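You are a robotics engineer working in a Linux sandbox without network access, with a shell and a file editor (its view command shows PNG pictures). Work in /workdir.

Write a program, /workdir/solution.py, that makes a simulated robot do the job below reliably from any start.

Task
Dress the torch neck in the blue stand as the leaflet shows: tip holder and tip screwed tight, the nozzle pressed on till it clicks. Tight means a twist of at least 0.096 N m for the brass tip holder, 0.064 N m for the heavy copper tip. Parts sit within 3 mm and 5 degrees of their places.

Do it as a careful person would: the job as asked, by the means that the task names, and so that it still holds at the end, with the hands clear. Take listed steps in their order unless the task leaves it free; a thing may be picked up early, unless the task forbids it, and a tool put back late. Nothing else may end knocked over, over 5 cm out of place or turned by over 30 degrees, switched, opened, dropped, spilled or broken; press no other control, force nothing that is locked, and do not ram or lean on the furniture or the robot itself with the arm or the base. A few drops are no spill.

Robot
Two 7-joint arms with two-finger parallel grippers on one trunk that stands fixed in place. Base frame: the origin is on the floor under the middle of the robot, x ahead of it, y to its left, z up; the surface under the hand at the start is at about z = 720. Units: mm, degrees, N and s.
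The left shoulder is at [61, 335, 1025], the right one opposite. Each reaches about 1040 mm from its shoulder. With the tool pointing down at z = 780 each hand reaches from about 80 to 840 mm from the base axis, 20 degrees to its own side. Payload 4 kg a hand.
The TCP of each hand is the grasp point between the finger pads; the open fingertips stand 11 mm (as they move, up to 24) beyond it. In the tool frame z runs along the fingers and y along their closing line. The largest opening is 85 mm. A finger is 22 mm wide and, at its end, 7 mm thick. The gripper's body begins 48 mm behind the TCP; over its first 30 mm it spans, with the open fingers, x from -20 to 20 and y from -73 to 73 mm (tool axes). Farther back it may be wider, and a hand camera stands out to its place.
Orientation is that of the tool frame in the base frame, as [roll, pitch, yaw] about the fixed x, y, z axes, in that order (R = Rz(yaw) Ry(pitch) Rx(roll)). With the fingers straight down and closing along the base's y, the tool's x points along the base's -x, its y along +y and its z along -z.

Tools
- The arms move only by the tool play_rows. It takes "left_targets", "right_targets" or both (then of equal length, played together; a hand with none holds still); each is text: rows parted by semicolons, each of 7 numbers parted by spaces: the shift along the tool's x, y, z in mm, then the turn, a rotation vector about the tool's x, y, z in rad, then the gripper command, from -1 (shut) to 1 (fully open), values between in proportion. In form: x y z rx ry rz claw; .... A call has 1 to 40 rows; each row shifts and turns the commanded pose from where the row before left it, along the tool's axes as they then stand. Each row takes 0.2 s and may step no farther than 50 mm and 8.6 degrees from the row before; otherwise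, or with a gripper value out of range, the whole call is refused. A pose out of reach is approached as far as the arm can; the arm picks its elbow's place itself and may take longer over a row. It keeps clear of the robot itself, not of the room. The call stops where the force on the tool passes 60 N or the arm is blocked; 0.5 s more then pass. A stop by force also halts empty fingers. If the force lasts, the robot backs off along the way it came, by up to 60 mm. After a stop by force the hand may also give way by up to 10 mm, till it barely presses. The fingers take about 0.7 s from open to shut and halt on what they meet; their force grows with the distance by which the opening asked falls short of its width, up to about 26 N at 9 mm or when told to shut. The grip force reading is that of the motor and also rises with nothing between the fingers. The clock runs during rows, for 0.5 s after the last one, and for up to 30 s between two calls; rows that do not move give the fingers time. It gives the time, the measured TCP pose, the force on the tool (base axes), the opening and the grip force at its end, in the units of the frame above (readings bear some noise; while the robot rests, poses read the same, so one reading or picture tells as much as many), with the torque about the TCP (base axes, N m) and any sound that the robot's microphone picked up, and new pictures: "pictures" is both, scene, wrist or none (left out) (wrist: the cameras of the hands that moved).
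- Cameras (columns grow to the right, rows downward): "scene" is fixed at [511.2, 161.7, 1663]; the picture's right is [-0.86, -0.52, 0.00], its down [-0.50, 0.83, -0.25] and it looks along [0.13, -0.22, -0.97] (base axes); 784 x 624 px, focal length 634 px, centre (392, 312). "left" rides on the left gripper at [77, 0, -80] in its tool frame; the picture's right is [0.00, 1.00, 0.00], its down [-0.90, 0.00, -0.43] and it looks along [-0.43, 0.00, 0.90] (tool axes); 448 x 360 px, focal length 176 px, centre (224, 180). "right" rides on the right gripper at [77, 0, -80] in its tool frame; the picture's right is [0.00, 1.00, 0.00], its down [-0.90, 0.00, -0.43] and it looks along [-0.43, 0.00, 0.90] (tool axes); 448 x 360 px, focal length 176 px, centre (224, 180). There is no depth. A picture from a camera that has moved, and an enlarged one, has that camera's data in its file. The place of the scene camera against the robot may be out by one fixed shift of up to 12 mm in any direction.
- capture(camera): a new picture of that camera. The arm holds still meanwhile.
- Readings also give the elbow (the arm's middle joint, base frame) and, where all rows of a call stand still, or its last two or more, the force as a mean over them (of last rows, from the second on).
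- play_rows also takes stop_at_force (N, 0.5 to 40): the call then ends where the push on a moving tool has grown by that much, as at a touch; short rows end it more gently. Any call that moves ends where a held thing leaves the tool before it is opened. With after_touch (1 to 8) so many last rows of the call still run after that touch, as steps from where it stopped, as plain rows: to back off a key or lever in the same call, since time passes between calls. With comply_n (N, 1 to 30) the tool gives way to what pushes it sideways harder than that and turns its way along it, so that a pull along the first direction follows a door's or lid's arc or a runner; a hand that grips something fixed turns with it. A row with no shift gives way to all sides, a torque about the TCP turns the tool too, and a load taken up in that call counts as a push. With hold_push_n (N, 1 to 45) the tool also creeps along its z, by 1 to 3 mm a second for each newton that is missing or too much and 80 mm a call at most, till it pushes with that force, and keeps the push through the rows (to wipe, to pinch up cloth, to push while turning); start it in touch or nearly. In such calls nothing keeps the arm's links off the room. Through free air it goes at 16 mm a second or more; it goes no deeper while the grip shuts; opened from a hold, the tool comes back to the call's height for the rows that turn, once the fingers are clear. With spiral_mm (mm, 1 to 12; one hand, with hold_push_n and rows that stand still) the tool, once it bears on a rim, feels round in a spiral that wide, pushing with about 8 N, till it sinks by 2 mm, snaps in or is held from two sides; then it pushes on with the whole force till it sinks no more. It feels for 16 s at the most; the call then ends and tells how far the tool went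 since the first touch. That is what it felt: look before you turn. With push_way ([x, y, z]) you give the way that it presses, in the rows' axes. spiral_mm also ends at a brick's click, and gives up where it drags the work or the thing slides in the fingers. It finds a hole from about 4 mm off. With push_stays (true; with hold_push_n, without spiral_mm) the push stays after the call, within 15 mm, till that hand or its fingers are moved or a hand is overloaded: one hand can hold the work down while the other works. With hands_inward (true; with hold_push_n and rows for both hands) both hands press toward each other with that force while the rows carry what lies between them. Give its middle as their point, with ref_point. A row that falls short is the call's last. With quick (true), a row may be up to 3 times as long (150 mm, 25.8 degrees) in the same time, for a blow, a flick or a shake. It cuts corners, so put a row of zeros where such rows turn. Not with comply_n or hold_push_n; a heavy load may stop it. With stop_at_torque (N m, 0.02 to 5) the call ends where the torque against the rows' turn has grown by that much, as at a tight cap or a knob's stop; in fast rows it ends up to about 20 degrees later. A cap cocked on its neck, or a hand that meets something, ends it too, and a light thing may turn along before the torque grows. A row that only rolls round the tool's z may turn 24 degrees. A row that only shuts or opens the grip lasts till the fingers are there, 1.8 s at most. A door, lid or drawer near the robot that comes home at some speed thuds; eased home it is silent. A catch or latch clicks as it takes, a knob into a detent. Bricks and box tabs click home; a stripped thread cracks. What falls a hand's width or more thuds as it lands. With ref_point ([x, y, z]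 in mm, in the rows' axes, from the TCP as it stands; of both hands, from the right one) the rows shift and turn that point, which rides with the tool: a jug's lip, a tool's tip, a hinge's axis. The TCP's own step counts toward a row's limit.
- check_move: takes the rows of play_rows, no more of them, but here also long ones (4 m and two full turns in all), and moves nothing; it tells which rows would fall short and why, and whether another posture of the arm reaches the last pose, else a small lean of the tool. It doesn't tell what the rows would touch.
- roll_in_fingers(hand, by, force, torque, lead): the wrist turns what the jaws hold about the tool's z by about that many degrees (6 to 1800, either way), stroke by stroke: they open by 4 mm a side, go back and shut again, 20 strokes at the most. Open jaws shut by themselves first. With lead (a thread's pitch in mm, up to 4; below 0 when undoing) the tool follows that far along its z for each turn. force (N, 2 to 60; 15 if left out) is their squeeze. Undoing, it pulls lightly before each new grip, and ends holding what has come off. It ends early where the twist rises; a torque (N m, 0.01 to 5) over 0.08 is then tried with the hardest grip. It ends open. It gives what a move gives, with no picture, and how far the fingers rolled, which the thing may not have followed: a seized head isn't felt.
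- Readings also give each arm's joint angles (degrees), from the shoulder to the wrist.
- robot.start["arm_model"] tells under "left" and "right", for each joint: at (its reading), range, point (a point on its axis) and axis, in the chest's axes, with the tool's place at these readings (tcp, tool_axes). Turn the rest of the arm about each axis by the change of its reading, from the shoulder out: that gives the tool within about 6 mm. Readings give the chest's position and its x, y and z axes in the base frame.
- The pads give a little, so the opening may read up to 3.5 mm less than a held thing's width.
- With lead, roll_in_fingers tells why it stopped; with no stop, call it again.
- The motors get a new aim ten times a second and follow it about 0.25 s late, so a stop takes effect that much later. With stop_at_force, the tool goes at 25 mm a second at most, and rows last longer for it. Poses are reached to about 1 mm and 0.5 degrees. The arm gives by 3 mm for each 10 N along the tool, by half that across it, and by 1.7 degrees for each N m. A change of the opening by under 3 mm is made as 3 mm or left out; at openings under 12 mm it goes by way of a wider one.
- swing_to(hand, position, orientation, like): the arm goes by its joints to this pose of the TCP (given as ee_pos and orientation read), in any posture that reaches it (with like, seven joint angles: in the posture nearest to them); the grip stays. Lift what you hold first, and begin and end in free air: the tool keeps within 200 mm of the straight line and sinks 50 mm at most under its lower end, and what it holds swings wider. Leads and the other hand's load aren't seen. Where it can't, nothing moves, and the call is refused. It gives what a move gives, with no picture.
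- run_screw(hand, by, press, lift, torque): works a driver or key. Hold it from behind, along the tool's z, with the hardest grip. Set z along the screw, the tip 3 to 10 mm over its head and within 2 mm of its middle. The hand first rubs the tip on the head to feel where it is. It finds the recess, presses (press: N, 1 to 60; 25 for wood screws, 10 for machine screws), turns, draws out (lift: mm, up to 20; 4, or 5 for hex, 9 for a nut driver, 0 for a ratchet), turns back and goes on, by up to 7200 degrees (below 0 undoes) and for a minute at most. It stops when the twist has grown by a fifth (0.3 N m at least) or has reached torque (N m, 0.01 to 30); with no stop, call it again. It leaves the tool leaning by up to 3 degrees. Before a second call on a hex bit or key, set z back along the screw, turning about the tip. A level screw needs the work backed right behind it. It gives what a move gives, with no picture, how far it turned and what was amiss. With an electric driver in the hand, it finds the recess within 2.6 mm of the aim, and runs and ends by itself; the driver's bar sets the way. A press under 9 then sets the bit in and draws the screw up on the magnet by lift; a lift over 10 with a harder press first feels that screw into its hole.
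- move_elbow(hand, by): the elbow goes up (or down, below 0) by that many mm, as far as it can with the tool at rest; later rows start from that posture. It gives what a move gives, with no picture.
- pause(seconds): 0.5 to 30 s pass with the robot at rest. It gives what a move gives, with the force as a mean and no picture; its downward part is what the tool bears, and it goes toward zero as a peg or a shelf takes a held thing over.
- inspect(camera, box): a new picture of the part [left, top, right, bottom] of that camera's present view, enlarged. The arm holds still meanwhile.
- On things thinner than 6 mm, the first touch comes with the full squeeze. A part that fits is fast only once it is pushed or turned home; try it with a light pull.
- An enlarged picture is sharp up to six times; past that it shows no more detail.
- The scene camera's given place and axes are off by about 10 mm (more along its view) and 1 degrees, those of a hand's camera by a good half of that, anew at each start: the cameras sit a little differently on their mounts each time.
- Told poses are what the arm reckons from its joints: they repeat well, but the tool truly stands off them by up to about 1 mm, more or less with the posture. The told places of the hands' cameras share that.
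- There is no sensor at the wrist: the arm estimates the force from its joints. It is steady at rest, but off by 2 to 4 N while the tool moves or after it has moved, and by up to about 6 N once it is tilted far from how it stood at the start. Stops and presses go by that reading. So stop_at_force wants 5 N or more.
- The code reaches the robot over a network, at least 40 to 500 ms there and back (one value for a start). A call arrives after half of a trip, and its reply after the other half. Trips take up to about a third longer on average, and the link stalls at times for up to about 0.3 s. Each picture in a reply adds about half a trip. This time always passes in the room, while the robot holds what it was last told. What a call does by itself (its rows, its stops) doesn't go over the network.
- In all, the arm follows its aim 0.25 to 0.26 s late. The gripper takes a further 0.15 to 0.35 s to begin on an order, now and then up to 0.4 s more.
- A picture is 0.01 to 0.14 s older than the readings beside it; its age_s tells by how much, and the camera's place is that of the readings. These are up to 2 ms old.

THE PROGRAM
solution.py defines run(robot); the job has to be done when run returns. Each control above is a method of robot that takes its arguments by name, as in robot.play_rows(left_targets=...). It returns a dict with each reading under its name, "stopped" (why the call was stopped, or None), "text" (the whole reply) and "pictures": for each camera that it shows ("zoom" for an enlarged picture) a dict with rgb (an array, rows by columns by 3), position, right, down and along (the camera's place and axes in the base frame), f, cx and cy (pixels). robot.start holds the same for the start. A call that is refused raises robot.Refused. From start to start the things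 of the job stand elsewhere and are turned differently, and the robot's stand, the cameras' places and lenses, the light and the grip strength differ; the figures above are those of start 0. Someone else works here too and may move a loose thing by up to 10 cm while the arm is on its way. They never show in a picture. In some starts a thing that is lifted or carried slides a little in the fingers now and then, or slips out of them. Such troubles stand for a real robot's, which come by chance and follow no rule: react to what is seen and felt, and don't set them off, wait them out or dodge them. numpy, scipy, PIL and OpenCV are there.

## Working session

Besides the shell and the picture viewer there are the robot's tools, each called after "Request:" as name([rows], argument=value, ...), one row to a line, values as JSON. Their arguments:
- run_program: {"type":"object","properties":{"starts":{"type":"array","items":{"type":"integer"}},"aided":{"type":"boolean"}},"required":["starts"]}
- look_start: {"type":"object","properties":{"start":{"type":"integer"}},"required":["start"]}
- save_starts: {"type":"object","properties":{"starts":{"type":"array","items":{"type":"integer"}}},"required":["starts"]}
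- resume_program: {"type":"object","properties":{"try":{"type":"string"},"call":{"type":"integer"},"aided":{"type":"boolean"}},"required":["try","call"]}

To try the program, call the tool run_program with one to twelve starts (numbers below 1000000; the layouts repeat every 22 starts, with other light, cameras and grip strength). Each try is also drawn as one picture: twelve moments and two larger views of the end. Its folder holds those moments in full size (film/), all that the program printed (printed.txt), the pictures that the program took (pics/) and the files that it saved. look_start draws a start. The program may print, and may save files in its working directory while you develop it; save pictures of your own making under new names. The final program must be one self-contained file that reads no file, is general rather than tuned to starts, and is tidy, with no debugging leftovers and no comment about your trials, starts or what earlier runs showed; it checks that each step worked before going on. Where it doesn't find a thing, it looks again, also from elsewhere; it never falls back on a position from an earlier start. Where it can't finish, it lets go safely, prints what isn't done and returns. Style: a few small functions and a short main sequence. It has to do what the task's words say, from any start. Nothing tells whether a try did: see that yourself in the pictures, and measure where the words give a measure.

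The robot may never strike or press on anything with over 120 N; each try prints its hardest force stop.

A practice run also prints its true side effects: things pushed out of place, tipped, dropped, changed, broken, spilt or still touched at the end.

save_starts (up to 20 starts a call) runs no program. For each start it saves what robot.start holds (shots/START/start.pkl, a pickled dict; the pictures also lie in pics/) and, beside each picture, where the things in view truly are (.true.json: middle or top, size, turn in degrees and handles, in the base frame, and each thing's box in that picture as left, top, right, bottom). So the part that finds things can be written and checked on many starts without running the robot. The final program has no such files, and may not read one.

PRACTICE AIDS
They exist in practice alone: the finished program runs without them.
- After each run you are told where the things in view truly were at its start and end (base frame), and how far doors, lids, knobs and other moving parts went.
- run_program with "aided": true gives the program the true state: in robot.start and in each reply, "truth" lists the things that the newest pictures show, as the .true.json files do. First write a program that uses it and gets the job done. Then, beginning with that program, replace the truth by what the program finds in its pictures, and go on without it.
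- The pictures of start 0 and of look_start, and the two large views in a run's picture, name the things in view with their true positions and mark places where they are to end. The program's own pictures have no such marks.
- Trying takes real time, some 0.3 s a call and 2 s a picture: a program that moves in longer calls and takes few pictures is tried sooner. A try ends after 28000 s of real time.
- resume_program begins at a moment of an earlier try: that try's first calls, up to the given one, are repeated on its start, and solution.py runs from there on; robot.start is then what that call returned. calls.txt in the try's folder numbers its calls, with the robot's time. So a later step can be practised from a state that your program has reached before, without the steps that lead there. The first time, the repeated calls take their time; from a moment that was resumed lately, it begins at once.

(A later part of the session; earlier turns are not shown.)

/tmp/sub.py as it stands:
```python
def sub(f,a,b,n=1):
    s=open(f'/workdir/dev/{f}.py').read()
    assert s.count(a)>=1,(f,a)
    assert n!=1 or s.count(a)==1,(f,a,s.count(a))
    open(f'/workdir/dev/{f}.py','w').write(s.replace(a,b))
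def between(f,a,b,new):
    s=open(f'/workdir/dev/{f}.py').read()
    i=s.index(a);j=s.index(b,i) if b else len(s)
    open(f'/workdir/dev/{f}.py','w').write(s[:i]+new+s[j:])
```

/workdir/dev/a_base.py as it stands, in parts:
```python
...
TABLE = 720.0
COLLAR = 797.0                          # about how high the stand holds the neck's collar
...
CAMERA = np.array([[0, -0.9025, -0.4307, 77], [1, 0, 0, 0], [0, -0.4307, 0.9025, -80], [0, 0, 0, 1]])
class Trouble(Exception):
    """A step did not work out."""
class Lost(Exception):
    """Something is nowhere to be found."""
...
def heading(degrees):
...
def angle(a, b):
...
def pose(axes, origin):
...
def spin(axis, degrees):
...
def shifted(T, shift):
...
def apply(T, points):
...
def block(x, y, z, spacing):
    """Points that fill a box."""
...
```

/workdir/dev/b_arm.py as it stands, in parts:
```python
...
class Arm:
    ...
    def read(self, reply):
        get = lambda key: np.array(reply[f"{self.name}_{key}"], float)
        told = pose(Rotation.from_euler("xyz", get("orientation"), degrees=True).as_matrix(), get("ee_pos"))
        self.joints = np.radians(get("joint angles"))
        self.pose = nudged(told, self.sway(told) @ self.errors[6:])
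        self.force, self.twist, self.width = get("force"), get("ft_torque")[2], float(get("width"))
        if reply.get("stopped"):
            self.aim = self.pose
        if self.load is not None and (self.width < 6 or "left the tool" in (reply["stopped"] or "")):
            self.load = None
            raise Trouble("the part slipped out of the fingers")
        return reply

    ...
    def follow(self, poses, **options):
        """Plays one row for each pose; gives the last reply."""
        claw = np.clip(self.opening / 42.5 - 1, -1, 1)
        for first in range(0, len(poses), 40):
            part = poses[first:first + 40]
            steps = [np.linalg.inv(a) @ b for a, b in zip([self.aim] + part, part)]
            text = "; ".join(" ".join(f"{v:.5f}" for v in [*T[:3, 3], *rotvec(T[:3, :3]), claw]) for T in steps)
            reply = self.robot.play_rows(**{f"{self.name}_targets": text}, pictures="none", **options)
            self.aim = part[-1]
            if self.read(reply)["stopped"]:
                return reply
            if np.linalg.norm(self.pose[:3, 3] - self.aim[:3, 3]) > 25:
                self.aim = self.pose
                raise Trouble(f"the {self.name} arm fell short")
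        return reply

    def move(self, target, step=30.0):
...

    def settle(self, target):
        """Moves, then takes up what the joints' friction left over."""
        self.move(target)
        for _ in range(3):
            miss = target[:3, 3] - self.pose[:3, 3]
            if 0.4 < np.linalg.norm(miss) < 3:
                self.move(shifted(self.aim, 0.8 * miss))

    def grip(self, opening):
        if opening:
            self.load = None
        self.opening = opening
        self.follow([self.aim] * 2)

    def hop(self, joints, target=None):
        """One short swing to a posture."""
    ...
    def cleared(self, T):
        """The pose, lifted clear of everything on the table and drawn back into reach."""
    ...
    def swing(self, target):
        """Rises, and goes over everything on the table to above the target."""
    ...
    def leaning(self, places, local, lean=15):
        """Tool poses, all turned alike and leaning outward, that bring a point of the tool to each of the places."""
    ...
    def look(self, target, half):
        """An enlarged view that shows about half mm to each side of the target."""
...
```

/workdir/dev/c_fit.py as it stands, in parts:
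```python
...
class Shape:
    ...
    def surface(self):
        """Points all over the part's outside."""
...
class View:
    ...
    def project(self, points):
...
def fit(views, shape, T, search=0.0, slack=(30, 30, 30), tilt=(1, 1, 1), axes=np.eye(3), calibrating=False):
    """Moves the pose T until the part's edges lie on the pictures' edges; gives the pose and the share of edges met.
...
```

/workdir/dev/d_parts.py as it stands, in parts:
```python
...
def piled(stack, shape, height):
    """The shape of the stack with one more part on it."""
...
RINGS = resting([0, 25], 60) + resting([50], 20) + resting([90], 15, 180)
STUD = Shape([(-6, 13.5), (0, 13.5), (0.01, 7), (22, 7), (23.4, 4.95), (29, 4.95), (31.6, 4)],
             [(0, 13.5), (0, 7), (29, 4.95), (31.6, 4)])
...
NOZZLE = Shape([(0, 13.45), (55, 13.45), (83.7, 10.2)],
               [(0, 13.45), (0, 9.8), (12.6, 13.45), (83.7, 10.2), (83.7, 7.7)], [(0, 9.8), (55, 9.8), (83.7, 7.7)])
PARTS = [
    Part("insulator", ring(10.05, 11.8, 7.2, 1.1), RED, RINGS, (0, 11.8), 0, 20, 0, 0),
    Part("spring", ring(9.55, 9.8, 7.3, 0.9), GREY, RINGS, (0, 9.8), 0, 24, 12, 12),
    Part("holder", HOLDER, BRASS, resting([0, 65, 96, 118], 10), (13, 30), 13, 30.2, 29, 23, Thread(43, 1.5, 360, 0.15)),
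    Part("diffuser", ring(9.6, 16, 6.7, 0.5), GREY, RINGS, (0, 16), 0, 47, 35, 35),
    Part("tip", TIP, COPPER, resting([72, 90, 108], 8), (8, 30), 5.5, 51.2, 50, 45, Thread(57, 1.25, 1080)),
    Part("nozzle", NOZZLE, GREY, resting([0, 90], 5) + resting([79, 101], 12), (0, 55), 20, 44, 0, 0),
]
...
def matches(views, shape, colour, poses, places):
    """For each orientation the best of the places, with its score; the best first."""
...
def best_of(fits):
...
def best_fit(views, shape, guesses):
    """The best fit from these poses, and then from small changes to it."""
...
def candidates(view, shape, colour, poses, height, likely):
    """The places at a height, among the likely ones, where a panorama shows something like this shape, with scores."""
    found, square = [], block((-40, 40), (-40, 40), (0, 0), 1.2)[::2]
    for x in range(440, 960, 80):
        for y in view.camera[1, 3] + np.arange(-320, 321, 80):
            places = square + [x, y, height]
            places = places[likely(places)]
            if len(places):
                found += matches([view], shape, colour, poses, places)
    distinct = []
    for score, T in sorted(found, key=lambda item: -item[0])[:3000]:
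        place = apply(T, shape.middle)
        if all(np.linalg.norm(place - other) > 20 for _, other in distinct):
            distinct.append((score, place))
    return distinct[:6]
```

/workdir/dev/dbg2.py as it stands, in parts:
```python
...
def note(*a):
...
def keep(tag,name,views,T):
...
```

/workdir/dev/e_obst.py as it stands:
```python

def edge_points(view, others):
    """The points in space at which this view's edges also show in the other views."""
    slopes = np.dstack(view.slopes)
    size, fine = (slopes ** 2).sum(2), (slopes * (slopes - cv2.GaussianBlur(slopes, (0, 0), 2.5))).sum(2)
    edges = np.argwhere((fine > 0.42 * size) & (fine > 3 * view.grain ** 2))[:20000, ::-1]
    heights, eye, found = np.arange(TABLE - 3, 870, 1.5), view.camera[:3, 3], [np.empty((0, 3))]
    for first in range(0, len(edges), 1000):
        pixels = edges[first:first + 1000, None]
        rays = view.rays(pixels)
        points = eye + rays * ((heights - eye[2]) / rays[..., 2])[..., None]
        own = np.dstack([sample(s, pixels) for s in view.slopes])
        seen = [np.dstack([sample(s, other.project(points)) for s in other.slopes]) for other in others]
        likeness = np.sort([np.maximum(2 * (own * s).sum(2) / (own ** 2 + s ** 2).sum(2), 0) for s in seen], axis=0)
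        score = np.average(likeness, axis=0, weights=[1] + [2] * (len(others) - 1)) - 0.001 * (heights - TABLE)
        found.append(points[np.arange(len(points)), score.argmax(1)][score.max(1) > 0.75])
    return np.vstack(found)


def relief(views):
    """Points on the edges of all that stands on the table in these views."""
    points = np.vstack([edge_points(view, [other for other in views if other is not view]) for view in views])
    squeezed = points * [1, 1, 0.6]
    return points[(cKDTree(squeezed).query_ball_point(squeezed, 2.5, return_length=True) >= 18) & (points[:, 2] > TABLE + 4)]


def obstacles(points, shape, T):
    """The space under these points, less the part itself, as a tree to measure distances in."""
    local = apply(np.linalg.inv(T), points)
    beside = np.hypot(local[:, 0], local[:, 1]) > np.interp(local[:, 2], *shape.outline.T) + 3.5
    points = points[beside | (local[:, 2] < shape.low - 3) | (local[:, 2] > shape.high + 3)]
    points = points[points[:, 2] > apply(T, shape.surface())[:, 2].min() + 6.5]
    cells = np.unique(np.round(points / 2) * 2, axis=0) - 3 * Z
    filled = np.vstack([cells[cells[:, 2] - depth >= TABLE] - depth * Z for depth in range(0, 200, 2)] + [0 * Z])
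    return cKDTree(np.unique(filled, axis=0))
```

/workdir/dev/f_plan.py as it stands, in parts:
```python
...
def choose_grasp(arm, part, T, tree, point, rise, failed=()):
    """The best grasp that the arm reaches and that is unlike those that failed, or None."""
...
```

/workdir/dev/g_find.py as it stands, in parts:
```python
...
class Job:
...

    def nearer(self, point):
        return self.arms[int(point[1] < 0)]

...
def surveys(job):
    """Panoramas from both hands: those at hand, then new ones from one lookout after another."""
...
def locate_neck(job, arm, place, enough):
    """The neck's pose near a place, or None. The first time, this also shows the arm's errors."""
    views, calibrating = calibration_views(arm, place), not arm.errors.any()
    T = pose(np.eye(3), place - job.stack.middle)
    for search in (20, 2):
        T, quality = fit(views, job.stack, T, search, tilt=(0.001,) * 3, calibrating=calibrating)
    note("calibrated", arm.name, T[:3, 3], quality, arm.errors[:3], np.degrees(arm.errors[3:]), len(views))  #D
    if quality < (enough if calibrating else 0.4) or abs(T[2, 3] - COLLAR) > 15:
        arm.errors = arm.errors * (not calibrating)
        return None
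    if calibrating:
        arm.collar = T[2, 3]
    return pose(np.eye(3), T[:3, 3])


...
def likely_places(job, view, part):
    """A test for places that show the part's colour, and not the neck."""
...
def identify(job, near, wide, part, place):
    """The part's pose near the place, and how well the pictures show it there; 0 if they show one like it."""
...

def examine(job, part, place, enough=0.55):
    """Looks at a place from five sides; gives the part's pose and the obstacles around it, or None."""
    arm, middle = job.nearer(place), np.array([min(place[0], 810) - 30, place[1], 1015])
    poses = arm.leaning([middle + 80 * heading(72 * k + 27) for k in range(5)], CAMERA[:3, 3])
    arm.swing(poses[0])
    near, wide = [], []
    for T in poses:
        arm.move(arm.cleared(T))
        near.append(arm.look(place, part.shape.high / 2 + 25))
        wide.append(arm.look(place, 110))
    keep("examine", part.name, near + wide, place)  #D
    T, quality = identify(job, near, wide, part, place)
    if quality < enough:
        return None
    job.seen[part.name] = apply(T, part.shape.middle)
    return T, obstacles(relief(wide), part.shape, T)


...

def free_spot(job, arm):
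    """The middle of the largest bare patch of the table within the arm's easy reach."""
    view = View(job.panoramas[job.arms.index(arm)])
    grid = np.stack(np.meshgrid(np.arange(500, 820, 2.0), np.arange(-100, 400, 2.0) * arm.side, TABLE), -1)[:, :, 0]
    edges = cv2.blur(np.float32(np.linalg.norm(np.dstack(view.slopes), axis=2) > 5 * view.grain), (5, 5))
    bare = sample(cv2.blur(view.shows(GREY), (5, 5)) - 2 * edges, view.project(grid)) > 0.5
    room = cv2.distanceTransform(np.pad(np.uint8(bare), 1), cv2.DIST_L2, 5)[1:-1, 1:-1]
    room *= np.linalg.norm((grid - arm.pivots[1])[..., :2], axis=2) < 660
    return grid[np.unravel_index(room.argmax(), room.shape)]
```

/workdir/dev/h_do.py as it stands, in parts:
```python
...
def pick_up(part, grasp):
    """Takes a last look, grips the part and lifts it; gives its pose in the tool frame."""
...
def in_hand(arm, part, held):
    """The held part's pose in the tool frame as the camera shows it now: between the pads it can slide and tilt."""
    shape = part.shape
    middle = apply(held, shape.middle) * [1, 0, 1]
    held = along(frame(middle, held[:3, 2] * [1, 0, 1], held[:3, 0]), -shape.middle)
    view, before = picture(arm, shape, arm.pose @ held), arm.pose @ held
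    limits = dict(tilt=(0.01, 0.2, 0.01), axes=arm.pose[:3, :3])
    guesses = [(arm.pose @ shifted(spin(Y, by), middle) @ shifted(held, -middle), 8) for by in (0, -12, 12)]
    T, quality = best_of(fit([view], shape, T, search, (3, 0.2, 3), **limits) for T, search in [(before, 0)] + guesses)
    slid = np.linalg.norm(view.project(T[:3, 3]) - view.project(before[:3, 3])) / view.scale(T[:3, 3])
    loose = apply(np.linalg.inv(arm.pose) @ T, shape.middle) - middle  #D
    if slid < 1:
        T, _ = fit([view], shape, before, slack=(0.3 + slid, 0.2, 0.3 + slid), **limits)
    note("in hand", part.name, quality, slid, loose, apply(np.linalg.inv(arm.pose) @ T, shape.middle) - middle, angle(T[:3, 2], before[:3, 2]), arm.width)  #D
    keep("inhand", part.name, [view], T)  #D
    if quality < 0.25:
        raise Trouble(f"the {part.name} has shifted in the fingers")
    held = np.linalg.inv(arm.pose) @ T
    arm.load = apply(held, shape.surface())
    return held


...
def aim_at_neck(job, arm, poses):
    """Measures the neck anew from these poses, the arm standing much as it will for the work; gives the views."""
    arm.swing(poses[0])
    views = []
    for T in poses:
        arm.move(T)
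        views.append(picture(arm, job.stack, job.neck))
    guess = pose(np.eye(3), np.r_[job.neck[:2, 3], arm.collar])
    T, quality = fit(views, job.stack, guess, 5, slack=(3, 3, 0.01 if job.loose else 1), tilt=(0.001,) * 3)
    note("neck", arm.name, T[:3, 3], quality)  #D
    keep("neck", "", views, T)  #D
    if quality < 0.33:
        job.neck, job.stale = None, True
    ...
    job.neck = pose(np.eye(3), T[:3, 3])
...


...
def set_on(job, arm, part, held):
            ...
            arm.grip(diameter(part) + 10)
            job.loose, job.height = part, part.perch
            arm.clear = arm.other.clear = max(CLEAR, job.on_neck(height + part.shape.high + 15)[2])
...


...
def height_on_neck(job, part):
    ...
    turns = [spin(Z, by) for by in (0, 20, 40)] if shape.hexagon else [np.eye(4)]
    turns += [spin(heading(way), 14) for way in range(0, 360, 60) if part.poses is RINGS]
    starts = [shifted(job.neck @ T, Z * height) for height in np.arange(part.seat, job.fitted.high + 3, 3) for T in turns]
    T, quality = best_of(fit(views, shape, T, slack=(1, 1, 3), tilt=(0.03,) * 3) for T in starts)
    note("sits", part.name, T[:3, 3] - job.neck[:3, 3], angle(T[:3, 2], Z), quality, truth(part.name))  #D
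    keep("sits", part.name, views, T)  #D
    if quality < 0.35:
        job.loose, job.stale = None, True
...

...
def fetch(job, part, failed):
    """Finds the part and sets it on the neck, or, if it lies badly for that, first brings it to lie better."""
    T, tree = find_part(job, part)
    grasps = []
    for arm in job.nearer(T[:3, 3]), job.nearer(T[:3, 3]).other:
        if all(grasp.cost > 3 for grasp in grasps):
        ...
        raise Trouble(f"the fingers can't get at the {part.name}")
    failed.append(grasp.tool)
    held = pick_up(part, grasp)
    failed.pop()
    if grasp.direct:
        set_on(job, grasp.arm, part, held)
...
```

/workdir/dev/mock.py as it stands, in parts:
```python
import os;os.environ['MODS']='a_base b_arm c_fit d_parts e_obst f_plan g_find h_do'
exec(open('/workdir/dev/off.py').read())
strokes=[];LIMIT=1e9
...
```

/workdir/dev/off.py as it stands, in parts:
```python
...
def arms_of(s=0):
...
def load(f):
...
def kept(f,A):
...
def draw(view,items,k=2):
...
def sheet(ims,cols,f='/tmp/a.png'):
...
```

```bash
cd /workdir/runs; grep -E "identify (insulator|spring)" 026*/log.txt 029*/log.txt | grep -E "'insulator': 0\.[345]|'spring': 0\.(4[0-9]?|5[0-9]?|6)," | cut -c1-190; grep -h "candidates" 029*/log.txt | awk '!/diffuser|nozzle|spring/' | cut -c1-170 | head -30
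```

```text
026_start10/log.txt:[211 487s] identify spring [ 789.25 -294.15  730.  ] [ 787.25 -293.04  727.77] [ 0. -0.  1.] {'spring': 0.45, 'diffuser': 0.68}
026_start10/log.txt:[239 531s] identify spring [735.52  58.09 730.  ] [736.22  61.99 730.22] [-0.34 -0.73  0.6 ] {'spring': 0.6, 'diffuser': 0.44}
026_start2/log.txt:[140 327s] identify insulator [728.36 285.87 730.  ] [725.08 284.34 740.55] [0.05 0.13 0.99] {'insulator': 0.49}
026_start2/log.txt:[165 359s] identify insulator [728.36 285.87 730.  ] [725.01 284.19 742.  ] [-0.05  0.33  0.94] {'insulator': 0.47}
026_start2/log.txt:[277 490s] identify insulator [ 938.51 -348.    730.  ] [ 942.12 -351.58  729.65] [0.65 0.75 0.1 ] {'insulator': 0.35}
026_start2/log.txt:[302 523s] identify insulator [ 915.82 -302.29  730.  ] [ 919.71 -305.14  751.32] [0.79 0.56 0.24] {'insulator': 0.43}
026_start2/log.txt:[329 560s] identify insulator [724.78 293.19 730.  ] [724.64 283.68 740.52] [-0.01  0.01  1.  ] {'insulator': 0.5}
026_start2/log.txt:[393 683s] identify insulator [592. 122. 728.] [589.5  119.59 729.11] [0.01 0.01 1.  ] {'insulator': 0.48}
026_start2/log.txt:[499 887s] identify insulator [592. 122. 728.] [591.   122.18 725.69] [-0.07  0.01  1.  ] {'insulator': 0.53}
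026_start2/log.txt:[560 995s] identify insulator [592. 122. 728.] [591.83 119.1  728.41] [ 0.06 -0.    1.  ] {'insulator': 0.52}
026_start2/log.txt:[615 1114s] identify insulator [592. 122. 728.] [590.27 120.81 727.78] [0.01 0.01 1.  ] {'insulator': 0.49}
026_start2/log.txt:[712 1301s] identify spring [828.66 -74.57 730.  ] [826.67 -74.94 728.05] [ 0.01 -0.    1.  ] {'spring': 0.5, 'diffuser': 0.69}
026_start2/log.txt:[738 1338s] identify spring [ 589.85 -105.61  730.  ] [ 578.56 -112.13  719.43] [ 0.54 -0.82  0.2 ] {'spring': 0.42, 'diffuser': 0.38}
026_start2/log.txt:[847 1488s] identify spring [599.4  316.51 730.  ] [599.53 314.21 737.99] [-0.01  0.03  1.  ] {'spring': 0.49, 'diffuser': 0.42}
026_start3/log.txt:[210 428s] identify spring [587.46 -69.8  730.  ] [588.   -71.97 727.99] [-0.   -0.01  1.  ] {'spring': 0.49, 'diffuser': 0.72}
026_start5/log.txt:[213 452s] identify spring [ 815.52 -198.35  730.  ] [ 813.94 -198.54  727.37] [-0.  0.  1.] {'spring': 0.52, 'diffuser': 0.71}
029_start0/log.txt:[376 588s] identify spring [ 588.66 -391.34  730.  ] [ 589.84 -387.6   728.3 ] [-0.    0.01  1.  ] {'spring': 0.49, 'diffuser': 0.69}
029_start3/log.txt:[210 324s] identify spring [587.46 -69.87 730.  ] [587.68 -71.92 729.18] [ 0. -0.  1.] {'spring': 0.5, 'diffuser': 0.74}
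029_start5/log.txt:[426 595s] identify spring [ 814.33 -199.    730.  ] [ 813.98 -198.59  726.84] [-0.  0.  1.] {'spring': 0.5, 'diffuser': 0.66}
029_start5/log.txt:[451 622s] identify spring [ 681.79 -182.28  730.  ] [ 680.43 -187.76  740.19] [-0.15 -0.97 -0.21] {'spring': 0.46, 'diffuser': 0.33}
029_start6/log.txt:[210 315s] identify spring [682.99 -50.24 730.  ] [681.84 -37.7  739.6 ] [-0. -0.  1.] {'spring': 0.54, 'diffuser': 0.77}
029_start7/log.txt:[208 318s] identify spring [ 731.94 -189.51  730.  ] [ 731.7  -189.72  727.3 ] [-0. -0.  1.] {'spring': 0.47, 'diffuser': 0.7}
[115 191s] candidates insulator [(0.83, 574.0, 64.0), (0.76, 573.0, 69.0), (0.62, 406.0, 117.0), (0.6, 864.0, -498.0), (0.54, 890.0, -553.0)]
[443 687s] candidates holder [(0.68, 652.0, 142.0), (0.61, 650.0, 134.0), (0.31, 873.0, 248.0), (0.28, 873.0, 450.0), (0.25, 873.0, 357.0)]
[721 1164s] candidates tip [(0.84, 521.0, -344.0), (0.33, 500.0, -344.0), (0.18, 670.0, 440.0), (0.14, 685.0, 425.0), (0.11, 863.0, -296.0)]
[112 186s] candidates insulator [(0.84, 685.0, 151.0), (0.5, 683.0, 155.0), (0.59, 430.0, 110.0), (0.41, 469.0, 119.0), (0.4, 473.0, 382.0)]
[244 387s] candidates holder [(0.65, 823.0, 168.0), (0.51, 821.0, 155.0)]
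[546 935s] candidates tip [(0.65, 764.0, -336.0), (0.24, 722.0, 439.0), (0.19, 738.0, 425.0), (0.19, 719.0, 459.0), (0.13, 762.0, -314.0)]
[115 178s] candidates insulator [(0.83, 621.0, 195.0), (0.59, 866.0, -496.0), (0.57, 401.0, 120.0), (0.55, 896.0, -547.0), (0.49, 439.0, 143.0)]
[352 500s] candidates holder [(0.67, 771.0, 108.0), (0.64, 771.0, 103.0), (0.31, 880.0, 238.0), (0.3, 873.0, 455.0), (0.26, 874.0, 396.0)]
[605 959s] candidates tip [(0.76, 536.0, -230.0), (0.27, 553.0, -242.0), (0.26, 516.0, -235.0), (0.25, 670.0, 443.0), (0.2, 687.0, 427.0)]
[115 198s] candidates insulator [(0.7, 727.0, 291.0), (0.64, 460.0, 455.0)]
[257 441s] candidates holder [(0.57, 579.0, 259.0), (0.21, 560.0, 267.0)]
[508 926s] candidates tip [(0.8, 580.0, -113.0), (0.72, 581.0, -107.0), (0.3, 568.0, -123.0), (0.09, 910.0, -87.0)]
[114 183s] candidates insulator [(0.86, 523.0, 323.0), (0.75, 442.0, 440.0), (0.64, 856.0, -479.0), (0.57, 880.0, -471.0), (0.45, 866.0, -350.0)]
[281 435s] candidates holder [(0.71, 627.0, 286.0), (0.23, 640.0, 271.0), (0.33, 880.0, 389.0), (0.27, 874.0, 487.0), (0.25, 874.0, 433.0)]
[554 878s] candidates tip [(0.83, 787.0, -226.0), (0.27, 792.0, -206.0), (0.22, 781.0, -248.0)]
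[114 204s] candidates insulator [(0.76, 739.0, 316.0), (0.66, 448.0, 412.0), (0.6, 862.0, -528.0), (0.55, 407.0, 161.0), (0.54, 893.0, -521.0)]
[254 447s] candidates holder [(0.6, 783.0, 222.0), (0.29, 875.0, 552.0), (0.26, 875.0, 350.0), (0.25, 891.0, 335.0), (0.24, 875.0, 439.0)]
[116 194s] candidates insulator [(0.82, 862.0, 447.0), (0.72, 461.0, 450.0)]
[229 310s] candidates insulator [(0.83, 745.0, 169.0), (0.72, 462.0, 450.0), (0.5, 425.0, 425.0)]
[522 745s] candidates holder [(0.65, 568.0, 362.0)]
[778 1215s] candidates tip [(0.84, 657.0, -21.0), (0.81, 657.0, -28.0), (0.29, 673.0, -33.0), (0.26, 672.0, -41.0), (0.25, 638.0, -19.0)]
[113 180s] candidates insulator [(0.74, 713.0, 254.0), (0.71, 436.0, 455.0), (0.53, 894.0, -411.0), (0.46, 897.0, -343.0), (0.43, 899.0, -378.0)]
[278 411s] candidates holder [(0.64, 513.0, 298.0), (0.3, 880.0, 437.0), (0.27, 873.0, 485.0), (0.24, 873.0, 513.0), (0.21, 873.0, 457.0)]
[507 798s] candidates tip [(0.77, 794.0, -66.0), (0.74, 794.0, -70.0), (0.36, 799.0, -86.0), (0.33, 788.0, -47.0), (0.23, 799.0, -47.0)]
[788 1152s] candidates tip [(0.8, 558.0, 109.0), (0.78, 555.0, 112.0), (0.32, 537.0, 111.0), (0.24, 576.0, 121.0), (0.23, 573.0, 126.0)]
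[115 185s] candidates insulator [(0.83, 677.0, 101.0), (0.73, 677.0, 105.0), (0.62, 903.0, -567.0), (0.6, 405.0, 138.0), (0.58, 887.0, -495.0)]
[303 452s] candidates holder [(0.58, 725.0, 158.0), (0.54, 724.0, 152.0), (0.29, 885.0, 287.0), (0.27, 875.0, 509.0), (0.24, 874.0, 394.0)]
[650 1026s] candidates tip [(0.81, 720.0, -341.0), (0.28, 701.0, -348.0), (0.2, 739.0, -351.0), (0.18, 738.0, -329.0), (0.18, 669.0, 500.0)]
[117 211s] candidates insulator [(0.84, 566.0, 216.0), (0.6, 416.0, 149.0), (0.6, 439.0, 419.0), (0.58, 860.0, -528.0), (0.54, 891.0, -521.0)]
[290 502s] candidates holder [(0.67, 580.0, 290.0), (0.34, 874.0, 552.0), (0.21, 560.0, 294.0), (0.33, 885.0, 337.0), (0.27, 873.0, 410.0)]
```

```bash
cd /workdir; python3 - <<'E'
from PIL import Image
import glob
ims=[Image.open(glob.glob(f'shots/{s}/pics/*scene.png')[0]).resize((490,390)) for s in range(12)]
W=Image.new('RGB',(490*4,390*3))
for i,m in enumerate(ims): W.paste(m,(490*(i%4),390*(i//4)))
W.save('/tmp/b.png')
E
```

```text
(no output)
```

View /tmp/b.png

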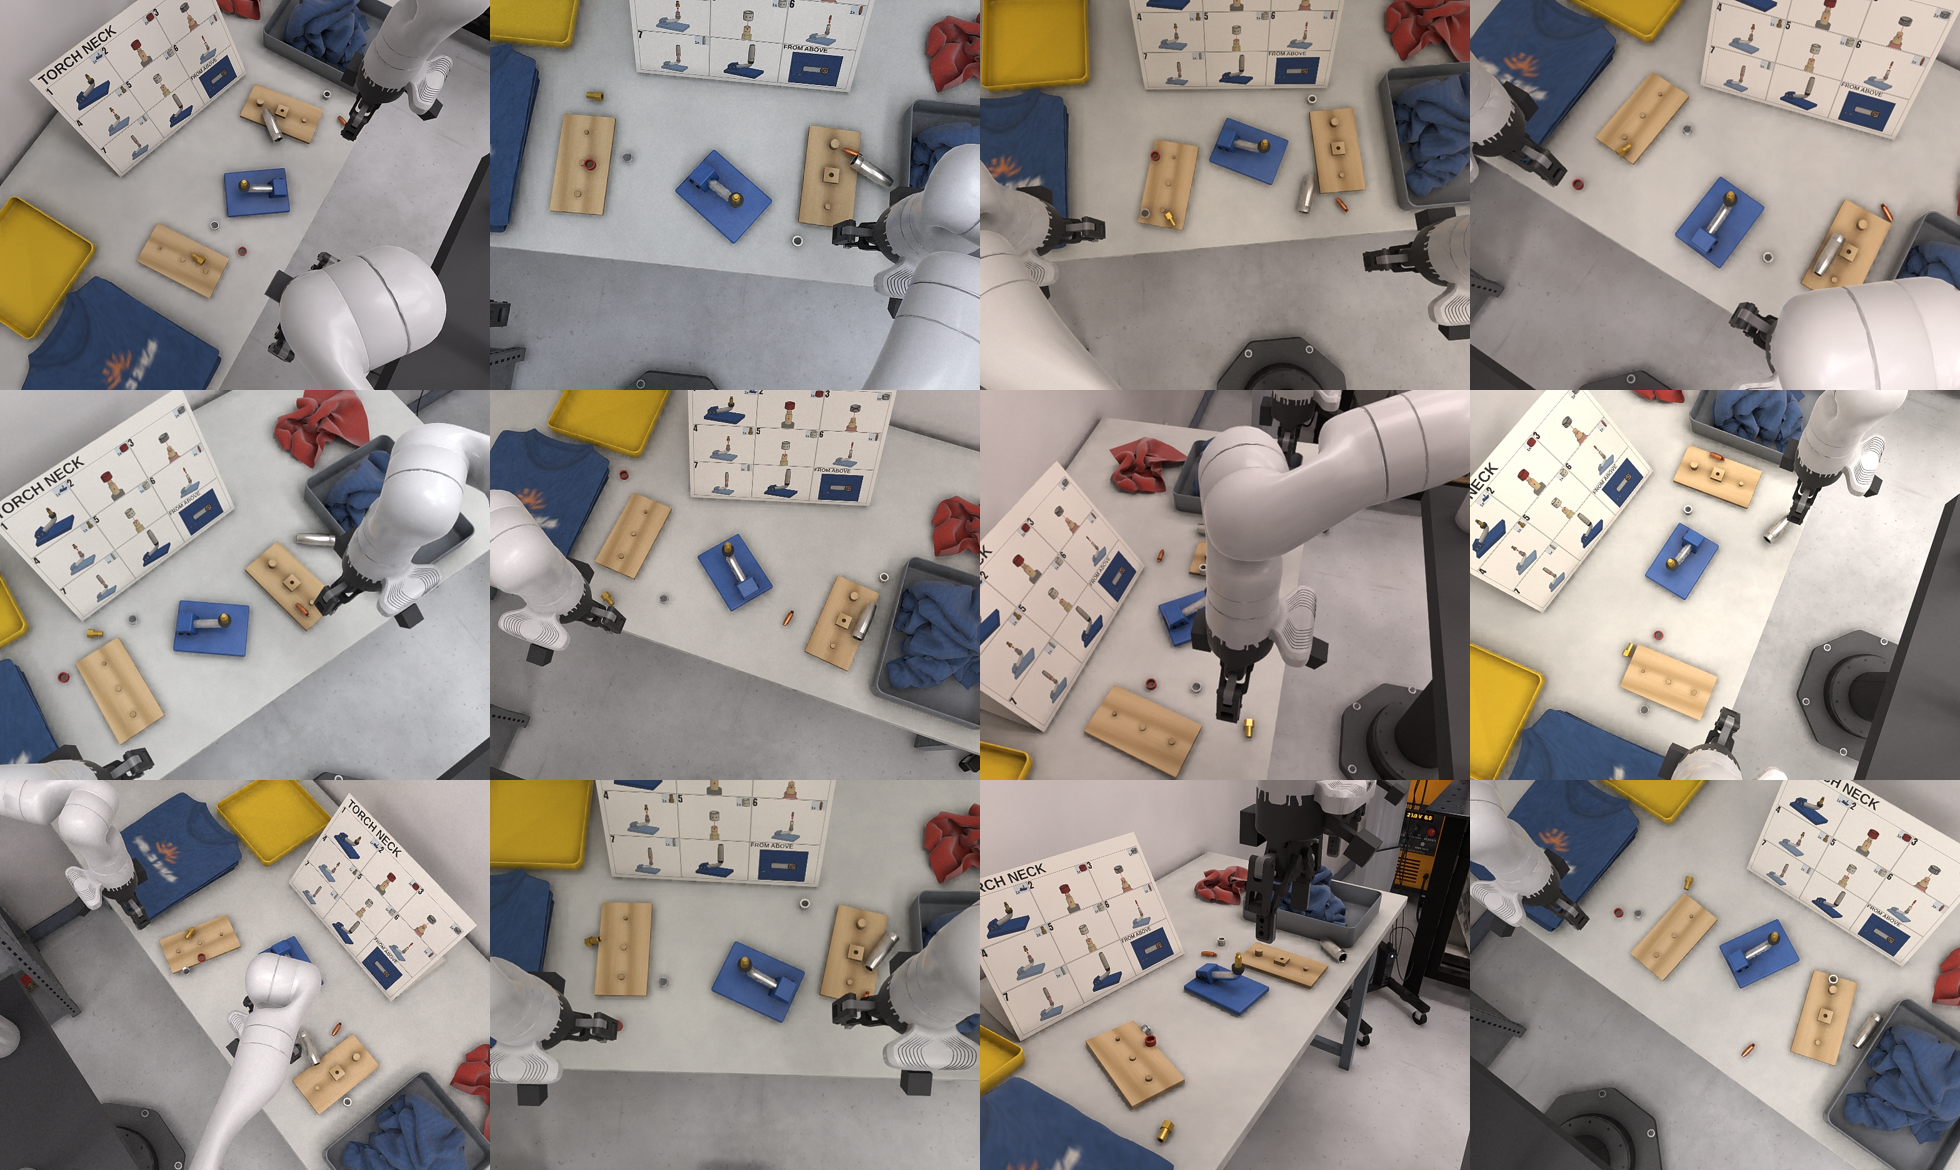

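```bash
cd /workdir/dev; mkdir -p old29; cp [a-h]_*.py dbg2.py old29/; cat > /tmp/e.py <<'E'
exec(open('/tmp/sub.py').read())
# arm
sub('b_arm','''            if np.linalg.norm(self.pose[:3, 3] - self.aim[:3, 3]) > 25:
                self.aim = self.pose
''','''            if np.linalg.norm(self.pose[:3, 3] - self.aim[:3, 3]) > 32:
                self.hop(self.joints, self.pose)
''')
between('b_arm','    def settle(','    def grip(','''    def settle(self, target):
        """Moves, then takes up what is left over, and keeps that correction for the moves that follow."""
        self.move(target)
        for _ in range(3):
            miss = target[:3, 3] - self.pose[:3, 3]
            if 0.4 < np.linalg.norm(miss) < 5:
                self.move(shifted(self.aim, 0.8 * miss))
        self.aim = target

''')
sub('b_arm','''            self.aim = self.pose
            raise Trouble(f"the {self.name} arm was held up")''','''            self.aim = self.pose
            raise Trouble(f"the {self.name} arm was held up")''')
# relief
between('e_obst','def edge_points(','    heights, eye','''def edge_points(view, others, body):
    """The points in space at which this view's edges, but for those on a body, also show in the other views."""
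    slopes, on_body = np.dstack(view.slopes), np.zeros(view.size[::-1], np.uint8)
    cv2.fillConvexPoly(on_body, cv2.convexHull(np.int32(view.project(body))), 1)
    size, fine = (slopes ** 2).sum(2), (slopes * (slopes - cv2.GaussianBlur(slopes, (0, 0), 2.5))).sum(2)
    sharp = (fine > 0.42 * size) & (fine > 3 * view.grain ** 2)
    edges = np.argwhere(sharp > cv2.dilate(on_body, np.ones((7, 7))))[:20000, ::-1]
''')
between('e_obst','def relief(','    squeezed =','''def relief(views, body):
    """Points on the edges of all that stands around a body on the table."""
    points = np.vstack([edge_points(view, [other for other in views if other is not view], body) for view in views])
''')
between('e_obst','def obstacles(','    cells =','''def obstacles(views, shape, T):
    """The space under all that stands around a part, as a tree to measure distances in."""
    body = apply(T, shape.surface())
    points = relief(views, body)
    points = points[(cKDTree(body).query(points)[0] > 3.5) & (points[:, 2] > body[:, 2].min() + 6.5)]
''')
sub('e_obst','range(440, 960, 80)','range(500, 960, 80)')
sub('d_parts','(0, 55), 20, 44, 0, 0)','(0, 55), 20, 44, 13.4, 0.6)')
# finding
between('g_find','def examine(','def free_spot(','''def examine(job, part, place):
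    """Looks at a place from five sides; gives the part's likeliest pose there, its quality and the wider views."""
    arm, middle = job.nearer(place), np.array([min(place[0], 810) - 30, place[1], 1015])
    poses = arm.leaning([middle + 80 * heading(72 * k + 27) for k in range(5)], CAMERA[:3, 3])
    arm.swing(poses[0])
    near, wide = [], []
    for T in poses:
        arm.move(arm.cleared(T))
        near.append(arm.look(place, part.shape.high / 2 + 25))
        wide.append(arm.look(place, 110))
    keep("examine", part.name, near + wide, place)  #D
    return *identify(job, near, wide, part, place), wide


def find_part(job, part):
    """The part's pose and views of it; first where it was seen last, then all over the table."""
    if part.name in job.seen:
        T, quality, views = examine(job, part, job.seen.pop(part.name))
        if quality > 0.46:
            return T, views
        job.stale = True
    tried, best = list(job.seen.values()), (None, 0, None)

    def promise(item):
        score, place = item
        return score - 0.12 * (not 510 < place[0] < 850) - 0.25 * sum(np.hypot(*(place - other)[:2]) < 25 for other in tried)

    for count, views in enumerate(surveys(job)):
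        places = [item for view in views
                  for item in candidates(view, part.shape, part.colour, part.poses, TABLE + 10, likely_places(job, view, part))]
        note("candidates", part.name, [(round(float(s), 2), *p[:2].round().tolist()) for s, p in sorted(places, key=promise)[::-1][:5]])  #D
        for _ in places[:4]:
            item = max(places, key=promise)
            if best[1] < 0.56 and promise(item) > 0.36 - 0.05 * count:
                tried.append(item[1])
                best = best_of([best, examine(job, part, item[1])])
        if best[1] > 0.48 - 0.02 * count:
            return best[0], best[2]
    raise Lost(f"the {part.name} was not found")


''')
sub('g_find','abs(T[2, 3] - COLLAR) > 15','abs(T[2, 3] - COLLAR) > 22')
sub('h_do','''    T, tree = find_part(job, part)
    grasps = []
''','''    T, views = find_part(job, part)
    job.seen[part.name] = apply(T, part.shape.middle)
    tree, grasps = obstacles(views, part.shape, T), []
''')
sub('h_do','''    failed.append(grasp.tool)
    held = pick_up(part, grasp)
    failed.pop()
''','''    failed.append(grasp.tool)
    held = pick_up(part, grasp)
''')
between('h_do','    limits = dict(','    keep("inhand"','''    fits = [(*fit([view], shape, before, search, (slack, 0.3, slack), (0.01, slack / 18, 0.01), arm.pose[:3, :3]), slack)
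            for slack in (1, 3) for search in (0, 8)]
    T, quality, _ = max(fits, key=lambda found: found[1] - 0.05 * found[2])
    note("in hand", part.name, np.array([f[1] for f in fits]), apply(np.linalg.inv(arm.pose) @ T, shape.middle) - middle, angle(T[:3, 2], before[:3, 2]), arm.width)  #D
''')
sub('h_do','if quality < 0.25:','if quality < 0.42:')
sub('h_do','''    T, quality = fit(views, job.stack, guess, 5, slack=(3, 3, 0.01 if job.loose else 1), tilt=(0.001,) * 3)
''','''    slack = 3, 3, 0.01 if job.loose else 1
    T, quality = best_of(fit(views, stack, guess, 5, slack, (0.001,) * 3) for stack in job.stacks())
''')
sub('g_find','''    def nearer(self''','''    def stacks(self):
        """What the neck may look like: the loose part may have sunk or come off."""
        heights = {self.height, self.loose.perch, self.loose.seat} if self.loose else ()
        return [self.fitted] + [piled(self.fitted, self.loose.shape, height) for height in heights]

    def nearer(self''')
sub('h_do','job.loose, job.height = part, part.perch','job.loose, job.height = part, height if part.shape is NOZZLE else part.perch')
sub('h_do','''    turns += [spin(heading(way), 14) for way in range(0, 360, 60) if part.poses is RINGS]
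    starts = [shifted(job.neck @ T, Z * height) for height in np.arange(part.seat, job.fitted.high + 3, 3) for T in turns]
''','''    turns += [spin(heading(way), 170 / shape.high) for way in range(0, 360, 60) if not part.thread]
    heights = np.arange(part.seat, min(job.fitted.high, part.entry + 12) + 3, 3)
    starts = [shifted(job.neck @ T, Z * height) for height in heights for T in turns]
''')
sub('h_do','if quality < 0.35:','if quality < 0.44:')
E
python3 /tmp/e.py; cat > /tmp/t.py <<'E'
exec(open('/workdir/dev/off.py').read())
A=arms_of(3);part=PARTS[5];ims=[];F=STUD
for p in PARTS[:5]: F=piled(F,p.shape,p.seat)
for f in sorted(glob.glob('/workdir/runs/029_*/k*_sits_nozzle.pkl')):
    d,vs=kept(f,A);n=pickle.load(open(f.replace('sits_nozzle','neck_'),'rb'))['T'];t=time.time()
    fits=[fit(vs,s,pose(np.eye(3),n[:3,3]),5,(3,3,.01),(.001,)*3) for s in [F]+[piled(F,NOZZLE,h) for h in (.6,13.4,17.5)]]
    N=pose(np.eye(3),best_of(fits)[0][:3,3])
    turns=[np.eye(4)]+[spin(heading(w),170/83.7) for w in range(0,360,60)]
    T,q=best_of(fit(vs,NOZZLE,shifted(N@T,Z*h),slack=(1,1,3),tilt=(.03,)*3) for h in np.arange(.6,59,3) for T in turns)
    print(f[14:32],np.array([q for _,q in fits]),N[:3,3],'part',T[:3,3]-N[:3,3],'%.1f %.2f'%(angle(T[:3,2],Z),q),d['truth']['centre'],d['truth']['tilt'],'%.0fs'%(time.time()-t))
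for s,n in ((3,'0811'),(3,'0867'),(3,'0973'),(3,'1129'),(11,'0933')):
    A=arms_of(s)
    d,vs=kept(f'/workdir/runs/029_start{s}/k{n}_examine_nozzle.pkl',A)
    near,wide=vs[:5],vs[5:]
    places=block((-14,14),(-14,14),(-8,18),1.3)+d['T']
    T,q=best_fit(near,part.shape,[T for _,T in matches(wide,part.shape,part.colour,part.poses,places)[:8]])
    tree=obstacles(wide,part.shape,T);pts=relief(wide,apply(T,NOZZLE.surface()))
    neck=np.array([633,39,797.] if s==3 else [748,-152,797.])
    g=choose_grasp(A['right'],part,T,tree,neck+Z*13.4,83+20-13.4)
    print(s,n,q,g and (g.cost,g.direct,apply(np.linalg.inv(g.tool)@T,NOZZLE.middle)))
    im=draw(wide[0],[(part.shape,T)],1.3)
    for p,px in zip(pts,wide[0].project(pts)):
        h=np.clip((p[2]-720)/60,0,1);cv2.circle(im,tuple(np.int32(px*1.3)),1,(int(255*h),0,int(255*(1-h))),-1)
    ims.append(im)
ims.append(draw(near[0],[(part.shape,T)],1.3))
sheet(ims,3)
E
python3 /tmp/t.py
```

```text
029_start0/k0989_s [0.25 0.4  0.36 0.41] [ 603.93 -110.33  797.28] part [-0.36  1.45 19.35] 2.3 0.75 [604.0, -109.0, 859.0] 3 7s
029_start1/k0819_s [0.27 0.4  0.71 0.44] [ 635.1  -127.47  797.22] part [-0.33 -0.41 13.44] 0.5 0.83 [635.0, -128.0, 852.0] 1 7s
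029_start1/k0993_s [0.14 0.72 0.39 0.25] [ 635.22 -127.67  797.9 ] part [0.02 0.15 0.59] 0.3 0.76 [635.0, -128.0, 840.0] 0 7s
029_start1/k1041_s [0.19 0.73 0.35 0.3 ] [ 635.3  -126.95  797.23] part [0.2  0.05 0.81] 0.2 0.79 [636.0, -127.0, 840.0] 0 7s
029_start1/k1086_s [0.21 0.64 0.34 0.32] [ 635.92 -127.05  797.23] part [-0.07  0.48  1.59] 0.4 0.76 [636.0, -127.0, 840.0] 0 7s
029_start2/k0794_s [0.24 0.47 0.7  0.45] [700.18  53.53 796.79] part [ 0.23 -0.12 14.06] 0.5 0.79 [700.0, 54.0, 852.0] 0 7s
029_start3/k1234_s [0.26 0.5  0.64 0.45] [634.14  40.35 797.7 ] part [-0.3   0.23 13.46] 0.7 0.79 [633.0, 39.0, 853.0] 1 7s
029_start5/k1056_s [0.28 0.42 0.42 0.29] [734.85 147.5  795.8 ] part [ 0.01  0.26 14.2 ] 2.2 0.78 [733.0, 147.0, 853.0] 2 6s
029_start6/k1059_s [0.27 0.42 0.64 0.41] [638.34  59.91 797.03] part [-0.47 -0.21 13.73] 0.7 0.77 [638.0, 59.0, 852.0] 1 6s
029_start7/k0928_s [0.18 0.32 0.31 0.38] [696.31 -41.11 796.3 ] part [ 0.2   1.07 14.24] 3.1 0.82 [695.0, -42.0, 853.0] 3 7s
3 0811 0.6285645112245406 (np.float64(0.6421765526141734), np.True_, array([ 2.25, -0.  , 18.02]))
3 0867 0.6303970030626724 (np.float64(1.586920503673686), np.True_, array([ 5.63, -0.  , 19.09]))
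3 0973 0.5727279599990177 (np.float64(2.746349937135382), np.True_, array([ 6.41,  0.  , 19.5 ]))
3 1129 0.6256471956941076 (np.float64(2.601112590251534), np.True_, array([ 6.41, -0.  , 19.5 ]))
11 0933 0.5003820414154105 (np.float64(14.975700299147213), np.False_, array([-45.78,  -0.  ,  21.  ]))Traceback (most recent call last):
  File "/tmp/e.py", line 40, in <module>
    sub('e_obst','range(440, 960, 80)','range(500, 960, 80)')
    ~~~^^^^^^^^^^^^^^^^^^^^^^^^^^^^^^^^^^^^^^^^^^^^^^^^^^^^^^
  File "<string>", line 3, in sub
AssertionError: ('e_obst', 'range(440, 960, 80)')
```

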